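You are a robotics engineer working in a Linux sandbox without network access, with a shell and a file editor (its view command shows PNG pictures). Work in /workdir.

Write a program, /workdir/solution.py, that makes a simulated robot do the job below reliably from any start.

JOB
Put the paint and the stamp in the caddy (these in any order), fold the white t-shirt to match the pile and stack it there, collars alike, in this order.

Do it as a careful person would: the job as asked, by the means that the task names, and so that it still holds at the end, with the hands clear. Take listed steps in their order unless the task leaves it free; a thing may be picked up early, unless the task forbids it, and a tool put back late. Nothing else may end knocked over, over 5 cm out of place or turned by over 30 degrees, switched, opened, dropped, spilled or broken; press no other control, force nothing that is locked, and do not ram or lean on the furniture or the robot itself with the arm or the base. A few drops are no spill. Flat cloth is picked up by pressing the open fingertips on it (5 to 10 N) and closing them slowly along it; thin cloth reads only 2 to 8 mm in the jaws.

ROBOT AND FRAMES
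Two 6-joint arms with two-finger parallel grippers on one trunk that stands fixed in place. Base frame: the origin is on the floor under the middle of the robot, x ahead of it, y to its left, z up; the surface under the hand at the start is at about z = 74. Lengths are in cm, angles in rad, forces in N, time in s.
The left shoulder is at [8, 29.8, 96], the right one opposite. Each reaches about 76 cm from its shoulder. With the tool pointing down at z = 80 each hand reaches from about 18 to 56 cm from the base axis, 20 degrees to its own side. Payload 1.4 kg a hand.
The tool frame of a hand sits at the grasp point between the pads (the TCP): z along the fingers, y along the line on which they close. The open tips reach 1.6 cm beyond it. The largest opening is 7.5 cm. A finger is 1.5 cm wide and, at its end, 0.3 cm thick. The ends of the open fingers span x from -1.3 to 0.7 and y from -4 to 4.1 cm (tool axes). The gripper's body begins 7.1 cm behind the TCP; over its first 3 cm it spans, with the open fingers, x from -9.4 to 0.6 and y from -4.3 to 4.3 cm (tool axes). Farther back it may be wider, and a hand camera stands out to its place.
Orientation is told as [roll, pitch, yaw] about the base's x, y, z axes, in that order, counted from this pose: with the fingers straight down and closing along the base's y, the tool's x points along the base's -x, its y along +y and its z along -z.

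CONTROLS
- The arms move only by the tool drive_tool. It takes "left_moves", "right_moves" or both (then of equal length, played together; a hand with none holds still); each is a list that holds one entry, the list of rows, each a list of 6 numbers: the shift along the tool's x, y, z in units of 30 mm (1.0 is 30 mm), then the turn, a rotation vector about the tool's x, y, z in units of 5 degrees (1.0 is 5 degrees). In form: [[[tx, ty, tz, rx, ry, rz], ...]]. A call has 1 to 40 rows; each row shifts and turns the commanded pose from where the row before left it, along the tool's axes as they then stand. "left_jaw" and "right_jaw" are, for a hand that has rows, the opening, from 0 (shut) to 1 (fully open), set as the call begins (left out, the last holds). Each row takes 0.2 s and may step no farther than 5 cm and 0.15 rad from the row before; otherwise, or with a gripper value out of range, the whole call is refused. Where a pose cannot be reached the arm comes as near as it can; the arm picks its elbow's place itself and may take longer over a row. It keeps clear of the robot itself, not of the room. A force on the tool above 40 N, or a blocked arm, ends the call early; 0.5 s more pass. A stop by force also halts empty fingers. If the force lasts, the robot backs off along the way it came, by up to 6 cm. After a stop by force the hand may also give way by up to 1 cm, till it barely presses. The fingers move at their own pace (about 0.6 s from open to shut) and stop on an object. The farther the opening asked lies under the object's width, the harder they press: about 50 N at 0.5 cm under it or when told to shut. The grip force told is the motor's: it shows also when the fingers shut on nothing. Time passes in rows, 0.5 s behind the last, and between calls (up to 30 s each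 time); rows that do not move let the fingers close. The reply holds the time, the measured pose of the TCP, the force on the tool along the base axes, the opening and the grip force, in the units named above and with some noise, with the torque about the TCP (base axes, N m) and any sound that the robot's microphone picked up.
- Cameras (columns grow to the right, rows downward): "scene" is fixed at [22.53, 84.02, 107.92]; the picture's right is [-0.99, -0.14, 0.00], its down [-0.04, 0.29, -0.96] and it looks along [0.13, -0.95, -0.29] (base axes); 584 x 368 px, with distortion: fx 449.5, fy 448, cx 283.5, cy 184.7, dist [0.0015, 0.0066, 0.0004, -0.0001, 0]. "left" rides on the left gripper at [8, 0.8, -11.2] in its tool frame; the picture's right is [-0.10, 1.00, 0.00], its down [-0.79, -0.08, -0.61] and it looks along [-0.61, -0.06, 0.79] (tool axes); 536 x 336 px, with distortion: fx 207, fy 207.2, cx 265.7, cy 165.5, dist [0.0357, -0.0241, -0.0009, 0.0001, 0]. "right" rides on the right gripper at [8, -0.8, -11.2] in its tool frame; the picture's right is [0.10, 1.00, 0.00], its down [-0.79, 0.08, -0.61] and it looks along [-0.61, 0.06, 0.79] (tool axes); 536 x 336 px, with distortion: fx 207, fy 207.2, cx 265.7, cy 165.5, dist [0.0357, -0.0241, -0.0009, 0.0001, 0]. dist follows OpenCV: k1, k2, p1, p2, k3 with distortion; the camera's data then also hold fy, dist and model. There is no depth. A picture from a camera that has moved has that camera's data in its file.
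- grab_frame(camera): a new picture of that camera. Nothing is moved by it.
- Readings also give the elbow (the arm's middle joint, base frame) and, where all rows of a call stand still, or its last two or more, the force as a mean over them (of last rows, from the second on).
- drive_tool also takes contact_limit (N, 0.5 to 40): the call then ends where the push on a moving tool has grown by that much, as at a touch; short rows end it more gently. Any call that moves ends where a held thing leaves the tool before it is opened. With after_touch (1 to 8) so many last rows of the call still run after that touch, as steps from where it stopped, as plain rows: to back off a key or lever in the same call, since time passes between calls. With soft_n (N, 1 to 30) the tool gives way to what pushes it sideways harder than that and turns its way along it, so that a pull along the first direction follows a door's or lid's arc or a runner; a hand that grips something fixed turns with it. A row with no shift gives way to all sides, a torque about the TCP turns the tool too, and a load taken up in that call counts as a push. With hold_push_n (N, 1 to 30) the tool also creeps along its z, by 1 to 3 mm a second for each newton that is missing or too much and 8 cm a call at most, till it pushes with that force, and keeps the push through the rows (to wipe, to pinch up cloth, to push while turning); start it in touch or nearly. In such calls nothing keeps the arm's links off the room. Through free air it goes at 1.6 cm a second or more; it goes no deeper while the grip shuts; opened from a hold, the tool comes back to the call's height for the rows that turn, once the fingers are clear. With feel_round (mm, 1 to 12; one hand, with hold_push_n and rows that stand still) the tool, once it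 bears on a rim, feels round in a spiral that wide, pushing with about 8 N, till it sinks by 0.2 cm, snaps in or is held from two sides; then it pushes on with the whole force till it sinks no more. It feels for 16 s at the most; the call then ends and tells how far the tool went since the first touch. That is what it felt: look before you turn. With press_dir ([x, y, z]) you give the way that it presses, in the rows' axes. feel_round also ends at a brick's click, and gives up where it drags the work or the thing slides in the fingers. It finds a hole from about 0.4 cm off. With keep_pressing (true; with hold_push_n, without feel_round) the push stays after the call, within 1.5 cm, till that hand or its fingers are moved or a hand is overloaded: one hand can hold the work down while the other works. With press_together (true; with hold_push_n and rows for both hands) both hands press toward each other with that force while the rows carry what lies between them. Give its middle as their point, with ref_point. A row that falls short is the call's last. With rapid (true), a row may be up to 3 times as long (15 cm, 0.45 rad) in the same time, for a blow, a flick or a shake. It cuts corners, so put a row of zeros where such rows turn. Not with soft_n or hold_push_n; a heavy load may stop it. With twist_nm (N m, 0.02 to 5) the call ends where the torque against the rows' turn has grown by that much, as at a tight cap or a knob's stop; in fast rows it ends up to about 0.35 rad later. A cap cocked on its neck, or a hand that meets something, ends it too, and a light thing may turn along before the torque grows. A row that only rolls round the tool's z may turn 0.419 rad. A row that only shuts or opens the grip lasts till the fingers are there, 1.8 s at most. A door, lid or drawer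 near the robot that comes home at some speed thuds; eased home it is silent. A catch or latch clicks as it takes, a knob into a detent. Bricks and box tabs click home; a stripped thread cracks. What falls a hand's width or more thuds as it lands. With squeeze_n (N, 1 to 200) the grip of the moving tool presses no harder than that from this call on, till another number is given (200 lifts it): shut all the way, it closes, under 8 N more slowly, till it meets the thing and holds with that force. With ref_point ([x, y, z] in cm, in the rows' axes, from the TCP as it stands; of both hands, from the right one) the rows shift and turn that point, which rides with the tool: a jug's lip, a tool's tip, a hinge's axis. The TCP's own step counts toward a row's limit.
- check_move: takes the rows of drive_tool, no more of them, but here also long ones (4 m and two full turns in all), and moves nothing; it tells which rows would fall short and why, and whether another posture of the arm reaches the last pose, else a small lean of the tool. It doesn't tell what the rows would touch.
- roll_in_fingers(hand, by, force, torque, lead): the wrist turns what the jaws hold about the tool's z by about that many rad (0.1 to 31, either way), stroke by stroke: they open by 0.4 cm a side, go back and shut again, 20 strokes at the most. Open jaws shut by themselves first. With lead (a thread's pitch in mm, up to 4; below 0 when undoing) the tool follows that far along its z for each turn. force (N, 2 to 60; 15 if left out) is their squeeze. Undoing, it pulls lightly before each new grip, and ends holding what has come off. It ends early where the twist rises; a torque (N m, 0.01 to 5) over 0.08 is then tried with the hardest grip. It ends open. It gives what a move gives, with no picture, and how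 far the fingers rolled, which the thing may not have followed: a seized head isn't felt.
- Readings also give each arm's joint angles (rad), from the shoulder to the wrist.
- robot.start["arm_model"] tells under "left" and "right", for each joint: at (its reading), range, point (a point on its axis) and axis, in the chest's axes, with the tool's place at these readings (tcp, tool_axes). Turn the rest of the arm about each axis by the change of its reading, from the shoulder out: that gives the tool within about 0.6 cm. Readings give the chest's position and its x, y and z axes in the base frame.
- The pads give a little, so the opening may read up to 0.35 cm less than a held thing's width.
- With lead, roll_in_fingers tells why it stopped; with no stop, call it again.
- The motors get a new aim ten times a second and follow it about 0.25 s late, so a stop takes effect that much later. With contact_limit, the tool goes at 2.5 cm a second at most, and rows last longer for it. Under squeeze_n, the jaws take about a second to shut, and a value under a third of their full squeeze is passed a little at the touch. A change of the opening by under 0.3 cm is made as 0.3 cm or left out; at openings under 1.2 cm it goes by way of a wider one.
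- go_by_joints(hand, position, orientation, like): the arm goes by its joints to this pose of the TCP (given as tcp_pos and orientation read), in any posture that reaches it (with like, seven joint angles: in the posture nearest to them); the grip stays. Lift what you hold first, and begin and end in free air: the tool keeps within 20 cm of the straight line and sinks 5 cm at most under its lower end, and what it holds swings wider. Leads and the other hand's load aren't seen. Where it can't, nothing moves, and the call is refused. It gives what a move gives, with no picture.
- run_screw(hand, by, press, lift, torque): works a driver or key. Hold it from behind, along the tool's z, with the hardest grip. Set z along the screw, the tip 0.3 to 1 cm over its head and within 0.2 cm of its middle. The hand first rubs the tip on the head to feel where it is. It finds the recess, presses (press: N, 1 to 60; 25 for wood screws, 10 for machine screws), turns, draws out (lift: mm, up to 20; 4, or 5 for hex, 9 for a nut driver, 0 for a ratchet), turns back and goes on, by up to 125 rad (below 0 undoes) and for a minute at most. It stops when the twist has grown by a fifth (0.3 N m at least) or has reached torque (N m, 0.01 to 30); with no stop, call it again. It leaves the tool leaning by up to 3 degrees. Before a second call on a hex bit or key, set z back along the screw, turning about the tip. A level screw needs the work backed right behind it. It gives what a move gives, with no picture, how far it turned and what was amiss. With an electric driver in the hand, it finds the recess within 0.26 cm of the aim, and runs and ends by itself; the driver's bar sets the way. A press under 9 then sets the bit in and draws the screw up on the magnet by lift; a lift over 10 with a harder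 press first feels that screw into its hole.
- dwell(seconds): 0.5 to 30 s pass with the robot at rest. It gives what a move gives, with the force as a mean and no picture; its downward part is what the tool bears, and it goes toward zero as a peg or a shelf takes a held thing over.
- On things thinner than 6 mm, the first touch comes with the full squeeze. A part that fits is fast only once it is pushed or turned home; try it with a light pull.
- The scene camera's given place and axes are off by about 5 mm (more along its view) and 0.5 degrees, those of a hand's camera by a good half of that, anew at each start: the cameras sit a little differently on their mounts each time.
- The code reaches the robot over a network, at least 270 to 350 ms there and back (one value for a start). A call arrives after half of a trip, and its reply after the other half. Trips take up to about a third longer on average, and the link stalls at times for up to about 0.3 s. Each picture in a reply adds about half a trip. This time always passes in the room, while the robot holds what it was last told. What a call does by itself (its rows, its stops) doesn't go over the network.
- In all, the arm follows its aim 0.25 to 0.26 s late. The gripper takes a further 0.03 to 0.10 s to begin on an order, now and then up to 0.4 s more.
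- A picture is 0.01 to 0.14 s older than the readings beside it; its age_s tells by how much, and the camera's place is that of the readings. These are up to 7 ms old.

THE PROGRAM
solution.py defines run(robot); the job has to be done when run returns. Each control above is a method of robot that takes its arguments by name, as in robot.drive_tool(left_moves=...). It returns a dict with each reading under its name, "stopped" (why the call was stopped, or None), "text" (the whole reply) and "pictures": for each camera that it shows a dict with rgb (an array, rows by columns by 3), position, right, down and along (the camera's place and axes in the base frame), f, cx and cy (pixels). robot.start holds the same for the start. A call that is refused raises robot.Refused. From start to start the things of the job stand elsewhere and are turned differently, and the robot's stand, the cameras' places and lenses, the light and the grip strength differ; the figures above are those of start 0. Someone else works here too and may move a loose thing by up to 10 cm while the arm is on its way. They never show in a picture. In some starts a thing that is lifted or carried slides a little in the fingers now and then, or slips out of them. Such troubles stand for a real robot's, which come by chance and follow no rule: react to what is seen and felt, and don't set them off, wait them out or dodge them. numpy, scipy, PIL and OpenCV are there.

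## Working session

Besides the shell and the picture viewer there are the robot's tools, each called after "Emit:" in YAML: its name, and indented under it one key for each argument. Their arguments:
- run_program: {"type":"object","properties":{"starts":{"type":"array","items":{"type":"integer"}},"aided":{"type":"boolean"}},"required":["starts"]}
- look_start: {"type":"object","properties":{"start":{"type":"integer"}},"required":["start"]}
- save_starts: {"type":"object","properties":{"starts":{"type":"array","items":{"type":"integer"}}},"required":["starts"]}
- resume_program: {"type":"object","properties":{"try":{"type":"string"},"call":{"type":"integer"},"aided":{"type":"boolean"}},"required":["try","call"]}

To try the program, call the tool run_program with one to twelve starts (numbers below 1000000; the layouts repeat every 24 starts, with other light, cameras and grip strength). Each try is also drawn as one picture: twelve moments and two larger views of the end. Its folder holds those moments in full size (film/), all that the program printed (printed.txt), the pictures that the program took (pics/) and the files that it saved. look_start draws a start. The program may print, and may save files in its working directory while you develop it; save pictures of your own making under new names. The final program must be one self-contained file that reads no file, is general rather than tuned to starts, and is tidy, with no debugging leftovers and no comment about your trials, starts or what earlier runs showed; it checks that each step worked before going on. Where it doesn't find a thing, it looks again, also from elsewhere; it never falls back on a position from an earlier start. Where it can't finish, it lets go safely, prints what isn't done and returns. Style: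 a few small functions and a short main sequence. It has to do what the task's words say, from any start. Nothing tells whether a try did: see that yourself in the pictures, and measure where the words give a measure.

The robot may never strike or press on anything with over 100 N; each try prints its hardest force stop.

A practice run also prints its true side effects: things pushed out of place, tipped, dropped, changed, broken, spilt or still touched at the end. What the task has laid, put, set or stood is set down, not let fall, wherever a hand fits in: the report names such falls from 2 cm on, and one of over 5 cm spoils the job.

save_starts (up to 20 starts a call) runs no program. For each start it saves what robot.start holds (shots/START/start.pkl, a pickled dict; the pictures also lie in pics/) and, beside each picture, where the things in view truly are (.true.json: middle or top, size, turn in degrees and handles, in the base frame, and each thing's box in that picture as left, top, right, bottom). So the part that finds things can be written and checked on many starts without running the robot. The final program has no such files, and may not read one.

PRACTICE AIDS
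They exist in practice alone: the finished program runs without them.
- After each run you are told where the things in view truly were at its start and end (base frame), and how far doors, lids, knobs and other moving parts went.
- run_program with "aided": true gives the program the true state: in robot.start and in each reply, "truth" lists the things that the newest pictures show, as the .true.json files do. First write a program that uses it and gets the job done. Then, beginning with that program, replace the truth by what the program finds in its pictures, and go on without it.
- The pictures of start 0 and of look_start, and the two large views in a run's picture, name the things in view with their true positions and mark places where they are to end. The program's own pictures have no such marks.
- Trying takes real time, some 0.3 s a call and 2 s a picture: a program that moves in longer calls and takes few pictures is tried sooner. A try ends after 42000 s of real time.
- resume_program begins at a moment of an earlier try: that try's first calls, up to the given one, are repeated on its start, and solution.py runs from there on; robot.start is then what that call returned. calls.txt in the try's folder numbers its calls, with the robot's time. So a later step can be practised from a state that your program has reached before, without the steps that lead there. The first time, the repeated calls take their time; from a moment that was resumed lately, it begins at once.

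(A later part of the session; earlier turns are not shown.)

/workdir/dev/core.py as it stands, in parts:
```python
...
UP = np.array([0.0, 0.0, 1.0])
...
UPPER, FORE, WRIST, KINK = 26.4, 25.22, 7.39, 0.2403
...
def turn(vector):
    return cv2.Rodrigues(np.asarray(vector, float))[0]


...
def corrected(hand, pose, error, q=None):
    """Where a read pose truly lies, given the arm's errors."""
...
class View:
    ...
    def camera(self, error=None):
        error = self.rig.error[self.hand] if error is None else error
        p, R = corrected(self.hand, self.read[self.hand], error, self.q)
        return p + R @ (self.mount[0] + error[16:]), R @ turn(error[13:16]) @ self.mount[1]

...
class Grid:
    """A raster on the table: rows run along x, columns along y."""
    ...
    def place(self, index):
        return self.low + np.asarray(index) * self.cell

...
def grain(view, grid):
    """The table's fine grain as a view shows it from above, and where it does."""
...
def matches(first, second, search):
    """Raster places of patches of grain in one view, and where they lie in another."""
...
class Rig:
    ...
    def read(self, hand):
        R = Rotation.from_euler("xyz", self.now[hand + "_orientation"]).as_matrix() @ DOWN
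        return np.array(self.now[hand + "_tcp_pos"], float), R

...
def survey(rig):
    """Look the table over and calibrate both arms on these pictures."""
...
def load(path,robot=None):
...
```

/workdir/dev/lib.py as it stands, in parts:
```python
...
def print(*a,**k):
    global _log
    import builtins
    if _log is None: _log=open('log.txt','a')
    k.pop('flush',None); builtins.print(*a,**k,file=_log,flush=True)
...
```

View /workdir/dev/v.png

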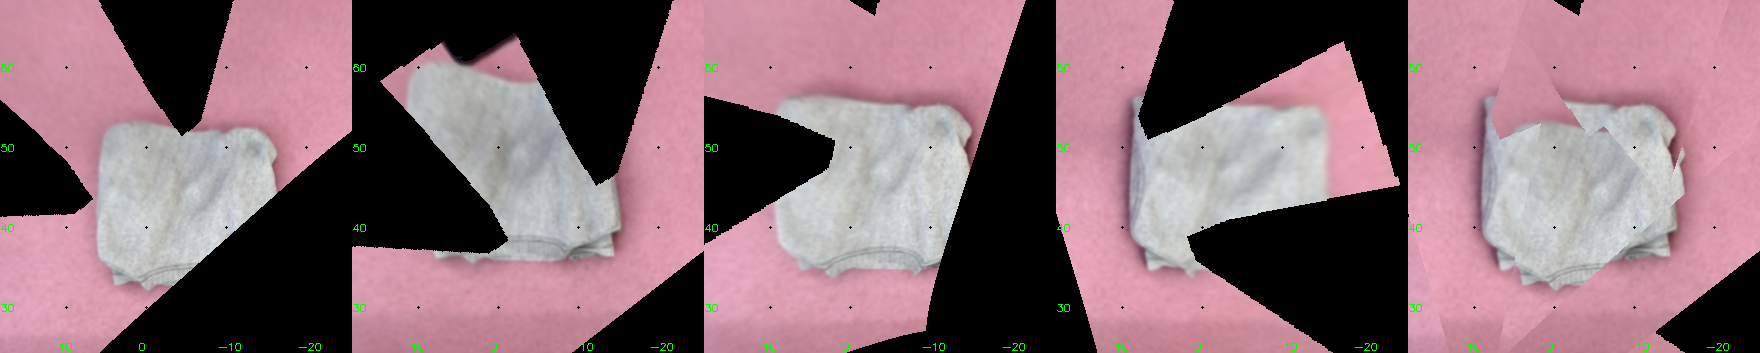

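```bash
cd /workdir/dev; cat > t10.py <<'EOF'
import sys,glob
exec(open('/workdir/dev/core.py').read())
rig,views,t=load('../runs/026_start232/f39.pkl')
print(rig.error)
for v in views:
    print(v.hand,v.mount[0],v.mount[1][:,2],v.q,np.pi-v.q[1:4].sum()-KINK)
print(rig.now['text'])
EOF
python3 t10.py; cat ../runs/026_start232/pics/274_right.json; tail -12 ../runs/026_start232/calls.txt; cat err.py | head -30; cat ba4.py | head -60
```

```text
{'left': array([ 0.  , -0.01, -0.04,  0.02,  0.01, -0.02,  0.01, -0.01,  0.01, -0.01, -0.98,  0.05, -0.4 , -0.  , -0.01,  0.  ,  0.01, -0.08,  0.5 ]), 'right': array([-0.  , -0.  , -0.01, -0.03,  0.06, -0.02,  0.01, -0.01,  0.02, -0.  , -1.22, -1.09,  0.18,  0.  , -0.01, -0.  ,  0.35,  0.27, -0.28])}
right [  7.87  -0.79 -11.02] [-0.61  0.06  0.79] [ 0.63  1.02  0.33  1.53 -0.05  0.02] 0.029063448892774735
right [  8.36  -0.79 -10.96] [-0.59  0.06  0.81] [ 0.56  0.76  0.84  1.42 -0.05  0.02] -0.11210403576321998
right [  7.91  -0.7  -11.3 ] [-0.61  0.06  0.79] [ 0.47  0.71  0.76  1.15 -0.06  0.68] 0.2781814942625646
left [  8.02   0.88 -11.13] [-0.61 -0.06  0.79] [-0.53  0.77  0.76  1.37 -0.01 -0.63] -0.0030436307144215413
t: 466.7
left_tcp_pos: [43.53, 10.87, 91.64]
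left_orientation: [-0.012, -0.005, -1.159]
left_force: [-3.0, 2.1, -0.5]
left_ft_torque: [-0.02, -0.03, 0.03]
left_opening: 7.5
left_gripper_force: 0.0
left_joint angles: [0.527, 0.775, 0.0, 1.004, 1.365, 1.559, -0.632]
left_elbow: [23.7, 19.7, 114.89]
right_tcp_pos: [25.74, -42.88, 99.71]
right_orientation: [-0.056, 0.044, -0.576]
right_force: [2.4, -1.9, 1.0]
right_ft_torque: [0.01, -0.06, 0.03]
right_opening: 7.5
right_gripper_force: 0.0
right_joint angles: [-0.546, 0.07, 0.0, 1.695, 1.422, 1.627, 0.031]
right_elbow: [9.3, -31.98, 122.31]
left joints allow a turn about the tool's z of: [1.396, -2.793]
right joints allow a turn about the tool's z of: [2.094, -2.269]
chest position: [-0.02, 0.01, 95.99]
chest axes: [[1.0, 0.0, 0.0], [0.0, 1.0, 0.0], [0.0, 0.0, 1.0]]
{"position": [36.86, -9.23, 102.23], "right": [-0.6783, 0.7329, -0.0513], "down": [0.5462, 0.5498, 0.632], "along": [0.4915, 0.4006, -0.7733], "f": 207.0, "cx": 265.7, "cy": 165.5, "fy": 207.2, "dist": [0.0357, -0.0241, -0.0009, 0.0001, 0], "model": "radial", "age_s": 0.028}229 449.0 s drive_tool
230 449.3 s grab_frame
231 451.2 s drive_tool
232 452.6 s drive_tool
233 458.3 s drive_tool
234 458.6 s grab_frame
235 460.3 s drive_tool
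236 460.6 s grab_frame
237 462.7 s drive_tool
238 463.0 s grab_frame
239 466.7 s drive_tool
240 467.0 s grab_frame
import pickle,cv2,numpy as np,json,glob
exec(open('dev/top.py').read().split('S=2.2')[0])
for s in range(24):
    d=pickle.load(open(f'shots/{s}/start.pkl','rb'))
    line=f'{s:2d} '
    for c in ['scene','left','right']:
        cam=d['pictures'][c]
        line+=f'| {c} '
        for t in json.load(open(f'shots/{s}/pics/000_{c}.true.json'))['things']:
            if t['name'] in('paint','stamp') and 'box' in t:
                u,v=proj(cam,np.array([t['centre']]))
                b=t['box']
                line+=f"({(b[0]+b[2])/2-u[0]:5.1f},{(b[1]+b[3])/2-v[0]:5.1f})"
    print(line)
# heap geometry
for s in range(24):
    T={}
    for f in sorted(glob.glob(f'shots/{s}/pics/*.true.json')):
        for t in json.load(open(f))['things']:
            if t['name'].startswith('white'): T=t
    c=np.array(T['centre']);n=np.array(T['neck'])-c;a=np.arctan2(n[1],n[0])
    R=np.array([[np.cos(a),np.sin(a)],[-np.sin(a),np.cos(a)]])
    print(s,round(np.degrees(a)),np.round((np.array(T['own_corners'])[:,:2]-c[:2])@R.T,1).tolist())
from ba3 import *
def blobs(c):
    f=cv2.GaussianBlur(c['rgb'].astype('f4')+4,(0,0),0.8); a=np.log(f[...,0]/f[...,1]); b=np.log(f[...,2]/f[...,1])
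    return {'paint':(a>0.9)&(f[...,0]>70),'stamp':(b<-0.3)&(a>0.15)&(a<0.7)&(f[...,0]>50),'caddy':(a<-0.5)&(f[...,2]>25)}
def ray(c,u,v):
    K=np.array([[c['f'],0,c['cx']],[0,c['fy'],c['cy']],[0,0,1]])
    p=cv2.undistortPoints(np.array([[[u,v]]],float),K,c['dist'])[0,0]; return np.r_[p,1]
OUT={}
for r in sys.argv[1:]:
    cams,hands,T,M=load(r); n=len(cams)
    R_=np.array([cR(c) for c in cams]); p_=np.array([c['position'] for c in cams]); tcp=np.array([t[0] for t in T]); TR=np.array([t[1] for t in T])
    tr={}
    for f in glob.glob(f'../shots/{r}/pics/*.true.json'):
        for t in json.load(open(f))['things']:
            if 'centre' in t: tr[t['name']]=np.array(t['centre'])
    obs=[]
    for k,c in enumerate(cams):
        for nm,m in blobs(c).items():
            u,v=proj(c,tr[nm]); 
            m=cv2.morphologyEx(m.astype('u1'),cv2.MORPH_CLOSE,np.ones((3,3)))
            yy,xx=np.nonzero(m); dist=np.linalg.norm(tr[nm]-c['position']); rad=207/dist*(12 if nm=='caddy' else 7)+10
            s=np.hypot(xx-u,yy-v)<rad
            if s.sum()>60 and yy[s].min()>2 and xx[s].min()>2 and xx[s].max()<533 and (yy[s].max()<130) and nm!='caddy':
                obs.append((k,nm,ray(c,xx[s].mean(),yy[s].mean())))
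    ok=np.array([o[0] for o in obs]); on=np.array([['paint','stamp'].index(o[1]) for o in obs]); orr=np.array([o[2] for o in obs]); op=np.array([tr[o[1]] for o in obs])
    def poses(x):
        x=x[:6*n].reshape(n,6); dR=Rot.from_rotvec(x[:,:3]).as_matrix()
        return dR@R_, tcp+x[:,3:]+np.einsum('nij,nj->ni',dR,p_-tcp)
    def oerr(x):
        Rs,ps=poses(x); d=np.einsum('nij,nj->ni',Rs[ok],orr); z=op[:,2]+x[-2:][on]
        return (ps[ok,:2]+d[:,:2]*((z-ps[ok,2])/d[:,2])[:,None]-op[:,:2]).ravel()
    def f(x,w):
        Rs,ps=poses(x); sc=np.mean(p_[:,2]-74)/np.mean(ps[:,2]-74)
        return np.r_[resid(Rs,ps,M)*sc*np.repeat(w,2)/0.1,oerr(x)*ow/0.15,(x[:6*n].reshape(n,6)/[.1,.1,.1,3,3,1]).ravel()]
    x=np.zeros(6*n+2); w=np.ones(len(M)); ow=np.ones(2*len(ok))
    for it in range(12):
        r0=f(x,w); J=np.stack([(f(x+1e-5*e,w)-r0)/1e-5 for e in np.eye(len(x))],1)
        x=x-np.linalg.solve(J.T@J+1e-6*np.eye(len(x)),J.T@r0)
        e=np.hypot(*resid(*poses(x),M).reshape(-1,2).T); w=1/np.sqrt(1+(e/max(0.15,1/(it+1)**2))**2); ow=1/np.sqrt(1+(oerr(x)/0.3)**2)
    print('start',r,np.median(e).round(3),len(ok),np.median(abs(oerr(x))).round(2),x[-2:])
    OUT[r]=(hands,tcp,TR,x[:6*n].reshape(n,6),p_,R_)
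    x=x[:6*n].reshape(n,6)
    for h in('left','right'):
        ks=[k for k in range(n) if hands[k]==h]; A=[]
        for k in ks:
            q=ik(h,*T[k])[0]
            Z=Rz(-q[0]); A.append(np.r_[q,np.degrees(Z@x[k,:3]),Z@x[k,3:]])
        A=np.array(A); print(h,'arm-plane rot',A[:,6:9].mean(0),'+-',A[:,6:9].std(0),' dp',A[:,9:].mean(0),'+-',A[:,9:].std(0))
        if r==sys.argv[1]: print(A.round(1))
pickle.dump(OUT,open('true_poses.pkl','wb'))
```

```bash
cd /workdir/dev; cat > t11.py <<'EOF'
import sys,glob
exec(open('/workdir/dev/core.py').read())
rig0,sv=load('../runs/013_start232/survey.pkl')
grid=Grid((-5,-90),(95,70),0.25)
G=[grain(v,grid) for v in sv]
w=sum(g[1]**4 for g in G); ref=sum(g[0]*g[1]**4 for g in G)/(w+1e-3); cover=np.max([g[1] for g in G],0)
ref=ref/(np.sqrt(cv2.GaussianBlur(ref**2,(0,0),6))+1e-3)*(cover>0.3)
files=sum([sorted(glob.glob(f'../runs/{r}/v/*.pkl')) for r in sys.argv[1:]],[])
rows=[]
for f in files:
    v=load(f); m=matches(grain(v,grid),(ref.astype('f4'),cover),20)
    if len(m)<9: print(f[-22:],v.hand,'none'); continue
    a,b=grid.place(m[:,:2]),grid.place(m[:,2:]); p,R=v.camera()
    rays=(np.c_[a,np.full(len(a),74.)]-p)
    def mis(x):
        d=rays@turn(x[:3]).T; q=p+x[3:]
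        return np.r_[(q[:2]+d[:,:2]*((74-q[2])/d[:,2:])-b).ravel()/0.15,x[3:]/0.7]
    fit=least_squares(mis,np.zeros(6),loss='soft_l1'); Z=turn(-UP*v.q[0])
    tip=corrected(v.hand,v.read[v.hand],v.rig.error[v.hand])[0]; dt=turn(fit.x[:3])@(tip-p)+p+fit.x[3:]-tip
    print(f[-22:],v.hand[0],len(m),'q',v.q,'pitch %.2f'%(np.pi-v.q[1:4].sum()-KINK),'rot',np.degrees(Z@fit.x[:3]),'dp',Z@fit.x[3:],'tip',Z@dt,'shift',np.median(b-a,0))
EOF
python3 t11.py 026_start232 023_start232 022_start232
```

```text
026_start232/v/012.pkl r 45 q [ 0.64  0.89  0.55  1.4  -0.06  0.02] pitch 0.07 rot [-0.37  0.08 -0.47] dp [ 0.03  0.28 -0.06] tip [ 0.02  0.13 -0.08] shift [-0.03 -0.24]
026_start232/v/014.pkl l 61 q [-0.36  0.7   0.68  1.43 -0.01  0.02] pitch 0.09 rot [0.21 0.01 0.07] dp [ 0.15 -0.15 -0.02] tip [ 0.15 -0.1  -0.03] shift [ 0.13 -0.  ]
026_start232/v/016.pkl r 35 q [ 0.37  0.62  1.01  1.37 -0.05  0.65] pitch -0.10 rot [-0.21  0.07 -0.21] dp [-0.01 -0.02 -0.11] tip [-0.   -0.09 -0.14] shift [-0.08 -0.25]
026_start232/v/033.pkl r 24 q [ 0.63  1.02  0.33  1.53 -0.05  0.02] pitch 0.03 rot [-0.53 -3.8  -0.36] dp [0.69 0.51 0.98] tip [1.38 0.35 1.59] shift [3.67 1.97]
026_start232/v/035.pkl r 51 q [ 0.56  0.76  0.84  1.42 -0.05  0.02] pitch -0.11 rot [-0.27  1.95 -0.25] dp [-0.61  0.21 -0.57] tip [-1.02  0.12 -0.83] shift [-1.74 -0.61]
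026_start232/v/037.pkl r 55 q [ 0.47  0.71  0.76  1.15 -0.06  0.68] pitch 0.28 rot [-0.07 -0.11 -0.3 ] dp [-0.04  0.22 -0.35] tip [ 0.    0.15 -0.34] shift [-0.19 -0.2 ]
026_start232/v/039.pkl l 37 q [-0.53  0.77  0.76  1.37 -0.01 -0.63] pitch -0.00 rot [ 0.04 -0.28 -0.02] dp [ 0.01 -0.07 -0.19] tip [ 0.06 -0.07 -0.16] shift [ 0.06 -0.07]
023_start232/v/013.pkl right none
023_start232/v/015.pkl l 48 q [-0.39  0.86  0.54  1.09 -0.02  0.02] pitch 0.41 rot [ 0.28 -0.1   0.28] dp [ 0.05 -0.28 -0.07] tip [ 0.06 -0.2  -0.05] shift [0.09 0.04]
023_start232/v/017.pkl l 68 q [-0.57  0.79  0.55  1.39 -0.01  0.68] pitch 0.16 rot [0.15 0.12 0.14] dp [ 0.35 -0.18  0.  ] tip [ 0.32 -0.13 -0.  ] shift [ 0.16 -0.06]
023_start232/v/019.pkl l 20 q [-0.75  0.66  0.74  1.49 -0.01 -0.65] pitch 0.01 rot [-0.03 -0.27 -0.1 ] dp [ 0.49  0.26 -0.52] tip [ 0.53  0.24 -0.49] shift [ 0.23 -0.13]
023_start232/v/021.pkl r 36 q [ 0.42  0.88  0.63  0.87 -0.06  0.01] pitch 0.53 rot [-0.44 -0.21 -0.42] dp [-0.18  0.52 -0.07] tip [-0.16  0.39 -0.02] shift [-0.04 -0.02]
023_start232/v/023.pkl r 24 q [ 0.46  0.88  0.66  0.81 -0.08  1.18] pitch 0.55 rot [-0.14 -0.4  -0.46] dp [-0.11  0.12 -0.16] tip [ 0.01  0.03 -0.12] shift [ 0.33 -0.07]
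023_start232/v/025.pkl left none
023_start232/v/038.pkl l 68 q [-0.6   0.83  0.48  1.43 -0.01  0.  ] pitch 0.16 rot [0.24 0.03 0.16] dp [ 0.36 -0.17 -0.06] tip [ 0.36 -0.11 -0.07] shift [ 0.27 -0.09]
023_start232/v/040.pkl r 61 q [ 0.39  0.93  0.37  1.21 -0.06  0.01] pitch 0.39 rot [-0.31 -0.23 -0.39] dp [-0.17  0.39 -0.01] tip [-0.14  0.27  0.03] shift [0.07 0.  ]
023_start232/v/042.pkl l 56 q [-0.36  1.03  0.25  1.12 -0.02  0.7 ] pitch 0.50 rot [ 0.01 -0.07 -0.12] dp [-0.   -0.12  0.15] tip [ 0.01 -0.14  0.16] shift [ 0.16 -0.1 ]
023_start232/v/044.pkl r 31 q [ 0.8   0.8   0.72  1.49 -0.06 -0.63] pitch -0.11 rot [-0.33  0.11 -0.31] dp [ 0.24  0.49 -0.09] tip [ 0.19  0.39 -0.08] shift [-0.08  0.18]
023_start232/v/059.pkl r 56 q [ 0.53  0.95  0.28  1.46 -0.06  0.02] pitch 0.21 rot [-0.28 -1.17 -0.44] dp [0.1  0.23 0.23] tip [0.29 0.1  0.45] shift [1.31 0.77]
023_start232/v/061.pkl l 43 q [-0.44  0.84  0.63  0.95 -0.01  0.02] pitch 0.48 rot [ 0.26 -0.03  0.23] dp [-0.01 -0.4  -0.11] tip [-0.01 -0.33 -0.1 ] shift [-0.14 -0.06]
023_start232/v/063.pkl r 34 q [ 0.41  0.82  0.65  0.97 -0.07  0.68] pitch 0.46 rot [-0.07 -0.34 -0.21] dp [ 0.01  0.26 -0.31] tip [ 0.07  0.21 -0.25] shift [0.04 0.05]
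022_start232/v/013.pkl r 52 q [ 0.6   0.79  0.54  1.43 -0.06  0.02] pitch 0.14 rot [-0.23  0.07 -0.37] dp [0.07 0.26 0.01] tip [ 0.06  0.15 -0.01] shift [ 0.   -0.14]
022_start232/v/015.pkl l 46 q [-0.41  0.87  0.5   1.12 -0.01  0.02] pitch 0.40 rot [ 0.24 -0.15  0.23] dp [ 0.08 -0.4  -0.09] tip [ 0.1  -0.32 -0.06] shift [ 0.09 -0.12]
022_start232/v/017.pkl r 25 q [ 0.4   0.87  0.57  1.   -0.07  0.68] pitch 0.46 rot [-0.18 -0.39 -0.42] dp [-0.08  0.33 -0.24] tip [ 0.01  0.23 -0.19] shift [0.11 0.03]
022_start232/v/019.pkl r 29 q [ 0.72  0.75  0.82  1.44 -0.06 -0.63] pitch -0.10 rot [-0.42  0.02 -0.41] dp [ 0.21  0.37 -0.12] tip [ 0.17  0.23 -0.08] shift [ 0.06 -0.01]
022_start232/v/021.pkl l 51 q [-0.35  0.9   0.51  1.4  -0.01  0.02] pitch 0.08 rot [ 0.21 -0.1   0.15] dp [ 0.1  -0.14 -0.02] tip [ 0.12 -0.08 -0.01] shift [0.19 0.05]
022_start232/v/023.pkl l 24 q [-0.37  0.83  0.76  0.75 -0.02  1.18] pitch 0.56 rot [0.01 0.17 0.14] dp [-0.14 -0.08  0.02] tip [-0.18 -0.06 -0.  ] shift [-0.3   0.09]
022_start232/v/036.pkl l 63 q [-0.59  0.83  0.47  1.43 -0.01  0.  ] pitch 0.17 rot [0.26 0.05 0.2 ] dp [ 0.38 -0.19 -0.07] tip [ 0.38 -0.12 -0.08] shift [ 0.25 -0.05]
022_start232/v/038.pkl r 58 q [ 0.4   0.95  0.33  1.23 -0.06  0.  ] pitch 0.39 rot [-0.34 -0.65 -0.43] dp [-0.13  0.48  0.02] tip [-0.05  0.35  0.16] shift [0.48 0.36]
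022_start232/v/040.pkl l 49 q [-0.35  0.94  0.46  1.01 -0.02  0.69] pitch 0.49 rot [ 0.02  0.01 -0.12] dp [-0.1  -0.07  0.07] tip [-0.1  -0.09  0.07] shift [-0.05 -0.05]
022_start232/v/042.pkl l 10 q [-0.85  0.82  0.7   1.45 -0.01 -0.64] pitch -0.07 rot [0.79 0.68 0.02] dp [ 0.74 -0.25  0.2 ] tip [ 0.61 -0.09  0.06] shift [ 0.31 -0.06]
022_start232/v/044.pkl l 46 q [-0.63  0.75  0.85  1.47 -0.01  0.01] pitch -0.16 rot [ 0.13 -0.37 -0.11] dp [-0.11 -0.15 -0.18] tip [-0.03 -0.14 -0.15] shift [ 0.01 -0.14]
022_start232/v/057.pkl r 68 q [ 0.68  0.68  0.73  1.43 -0.06  0.02] pitch 0.06 rot [-0.27  0.19 -0.41] dp [0.08 0.31 0.01] tip [ 0.04  0.19 -0.03] shift [-0.1 -0.2]
022_start232/v/059.pkl r 41 q [ 0.62  0.68  0.93  1.46 -0.06  0.01] pitch -0.17 rot [-0.17 -0.16 -0.21] dp [ 0.01  0.2  -0.06] tip [ 0.05  0.13 -0.04] shift [0.07 0.04]
022_start232/v/061.pkl l 43 q [-0.42  0.74  0.82  1.42  0.    0.66] pitch -0.08 rot [ 0.06 -0.06  0.1 ] dp [-0.07 -0.21  0.06] tip [-0.07 -0.18  0.07] shift [-0.03 -0.13]
```

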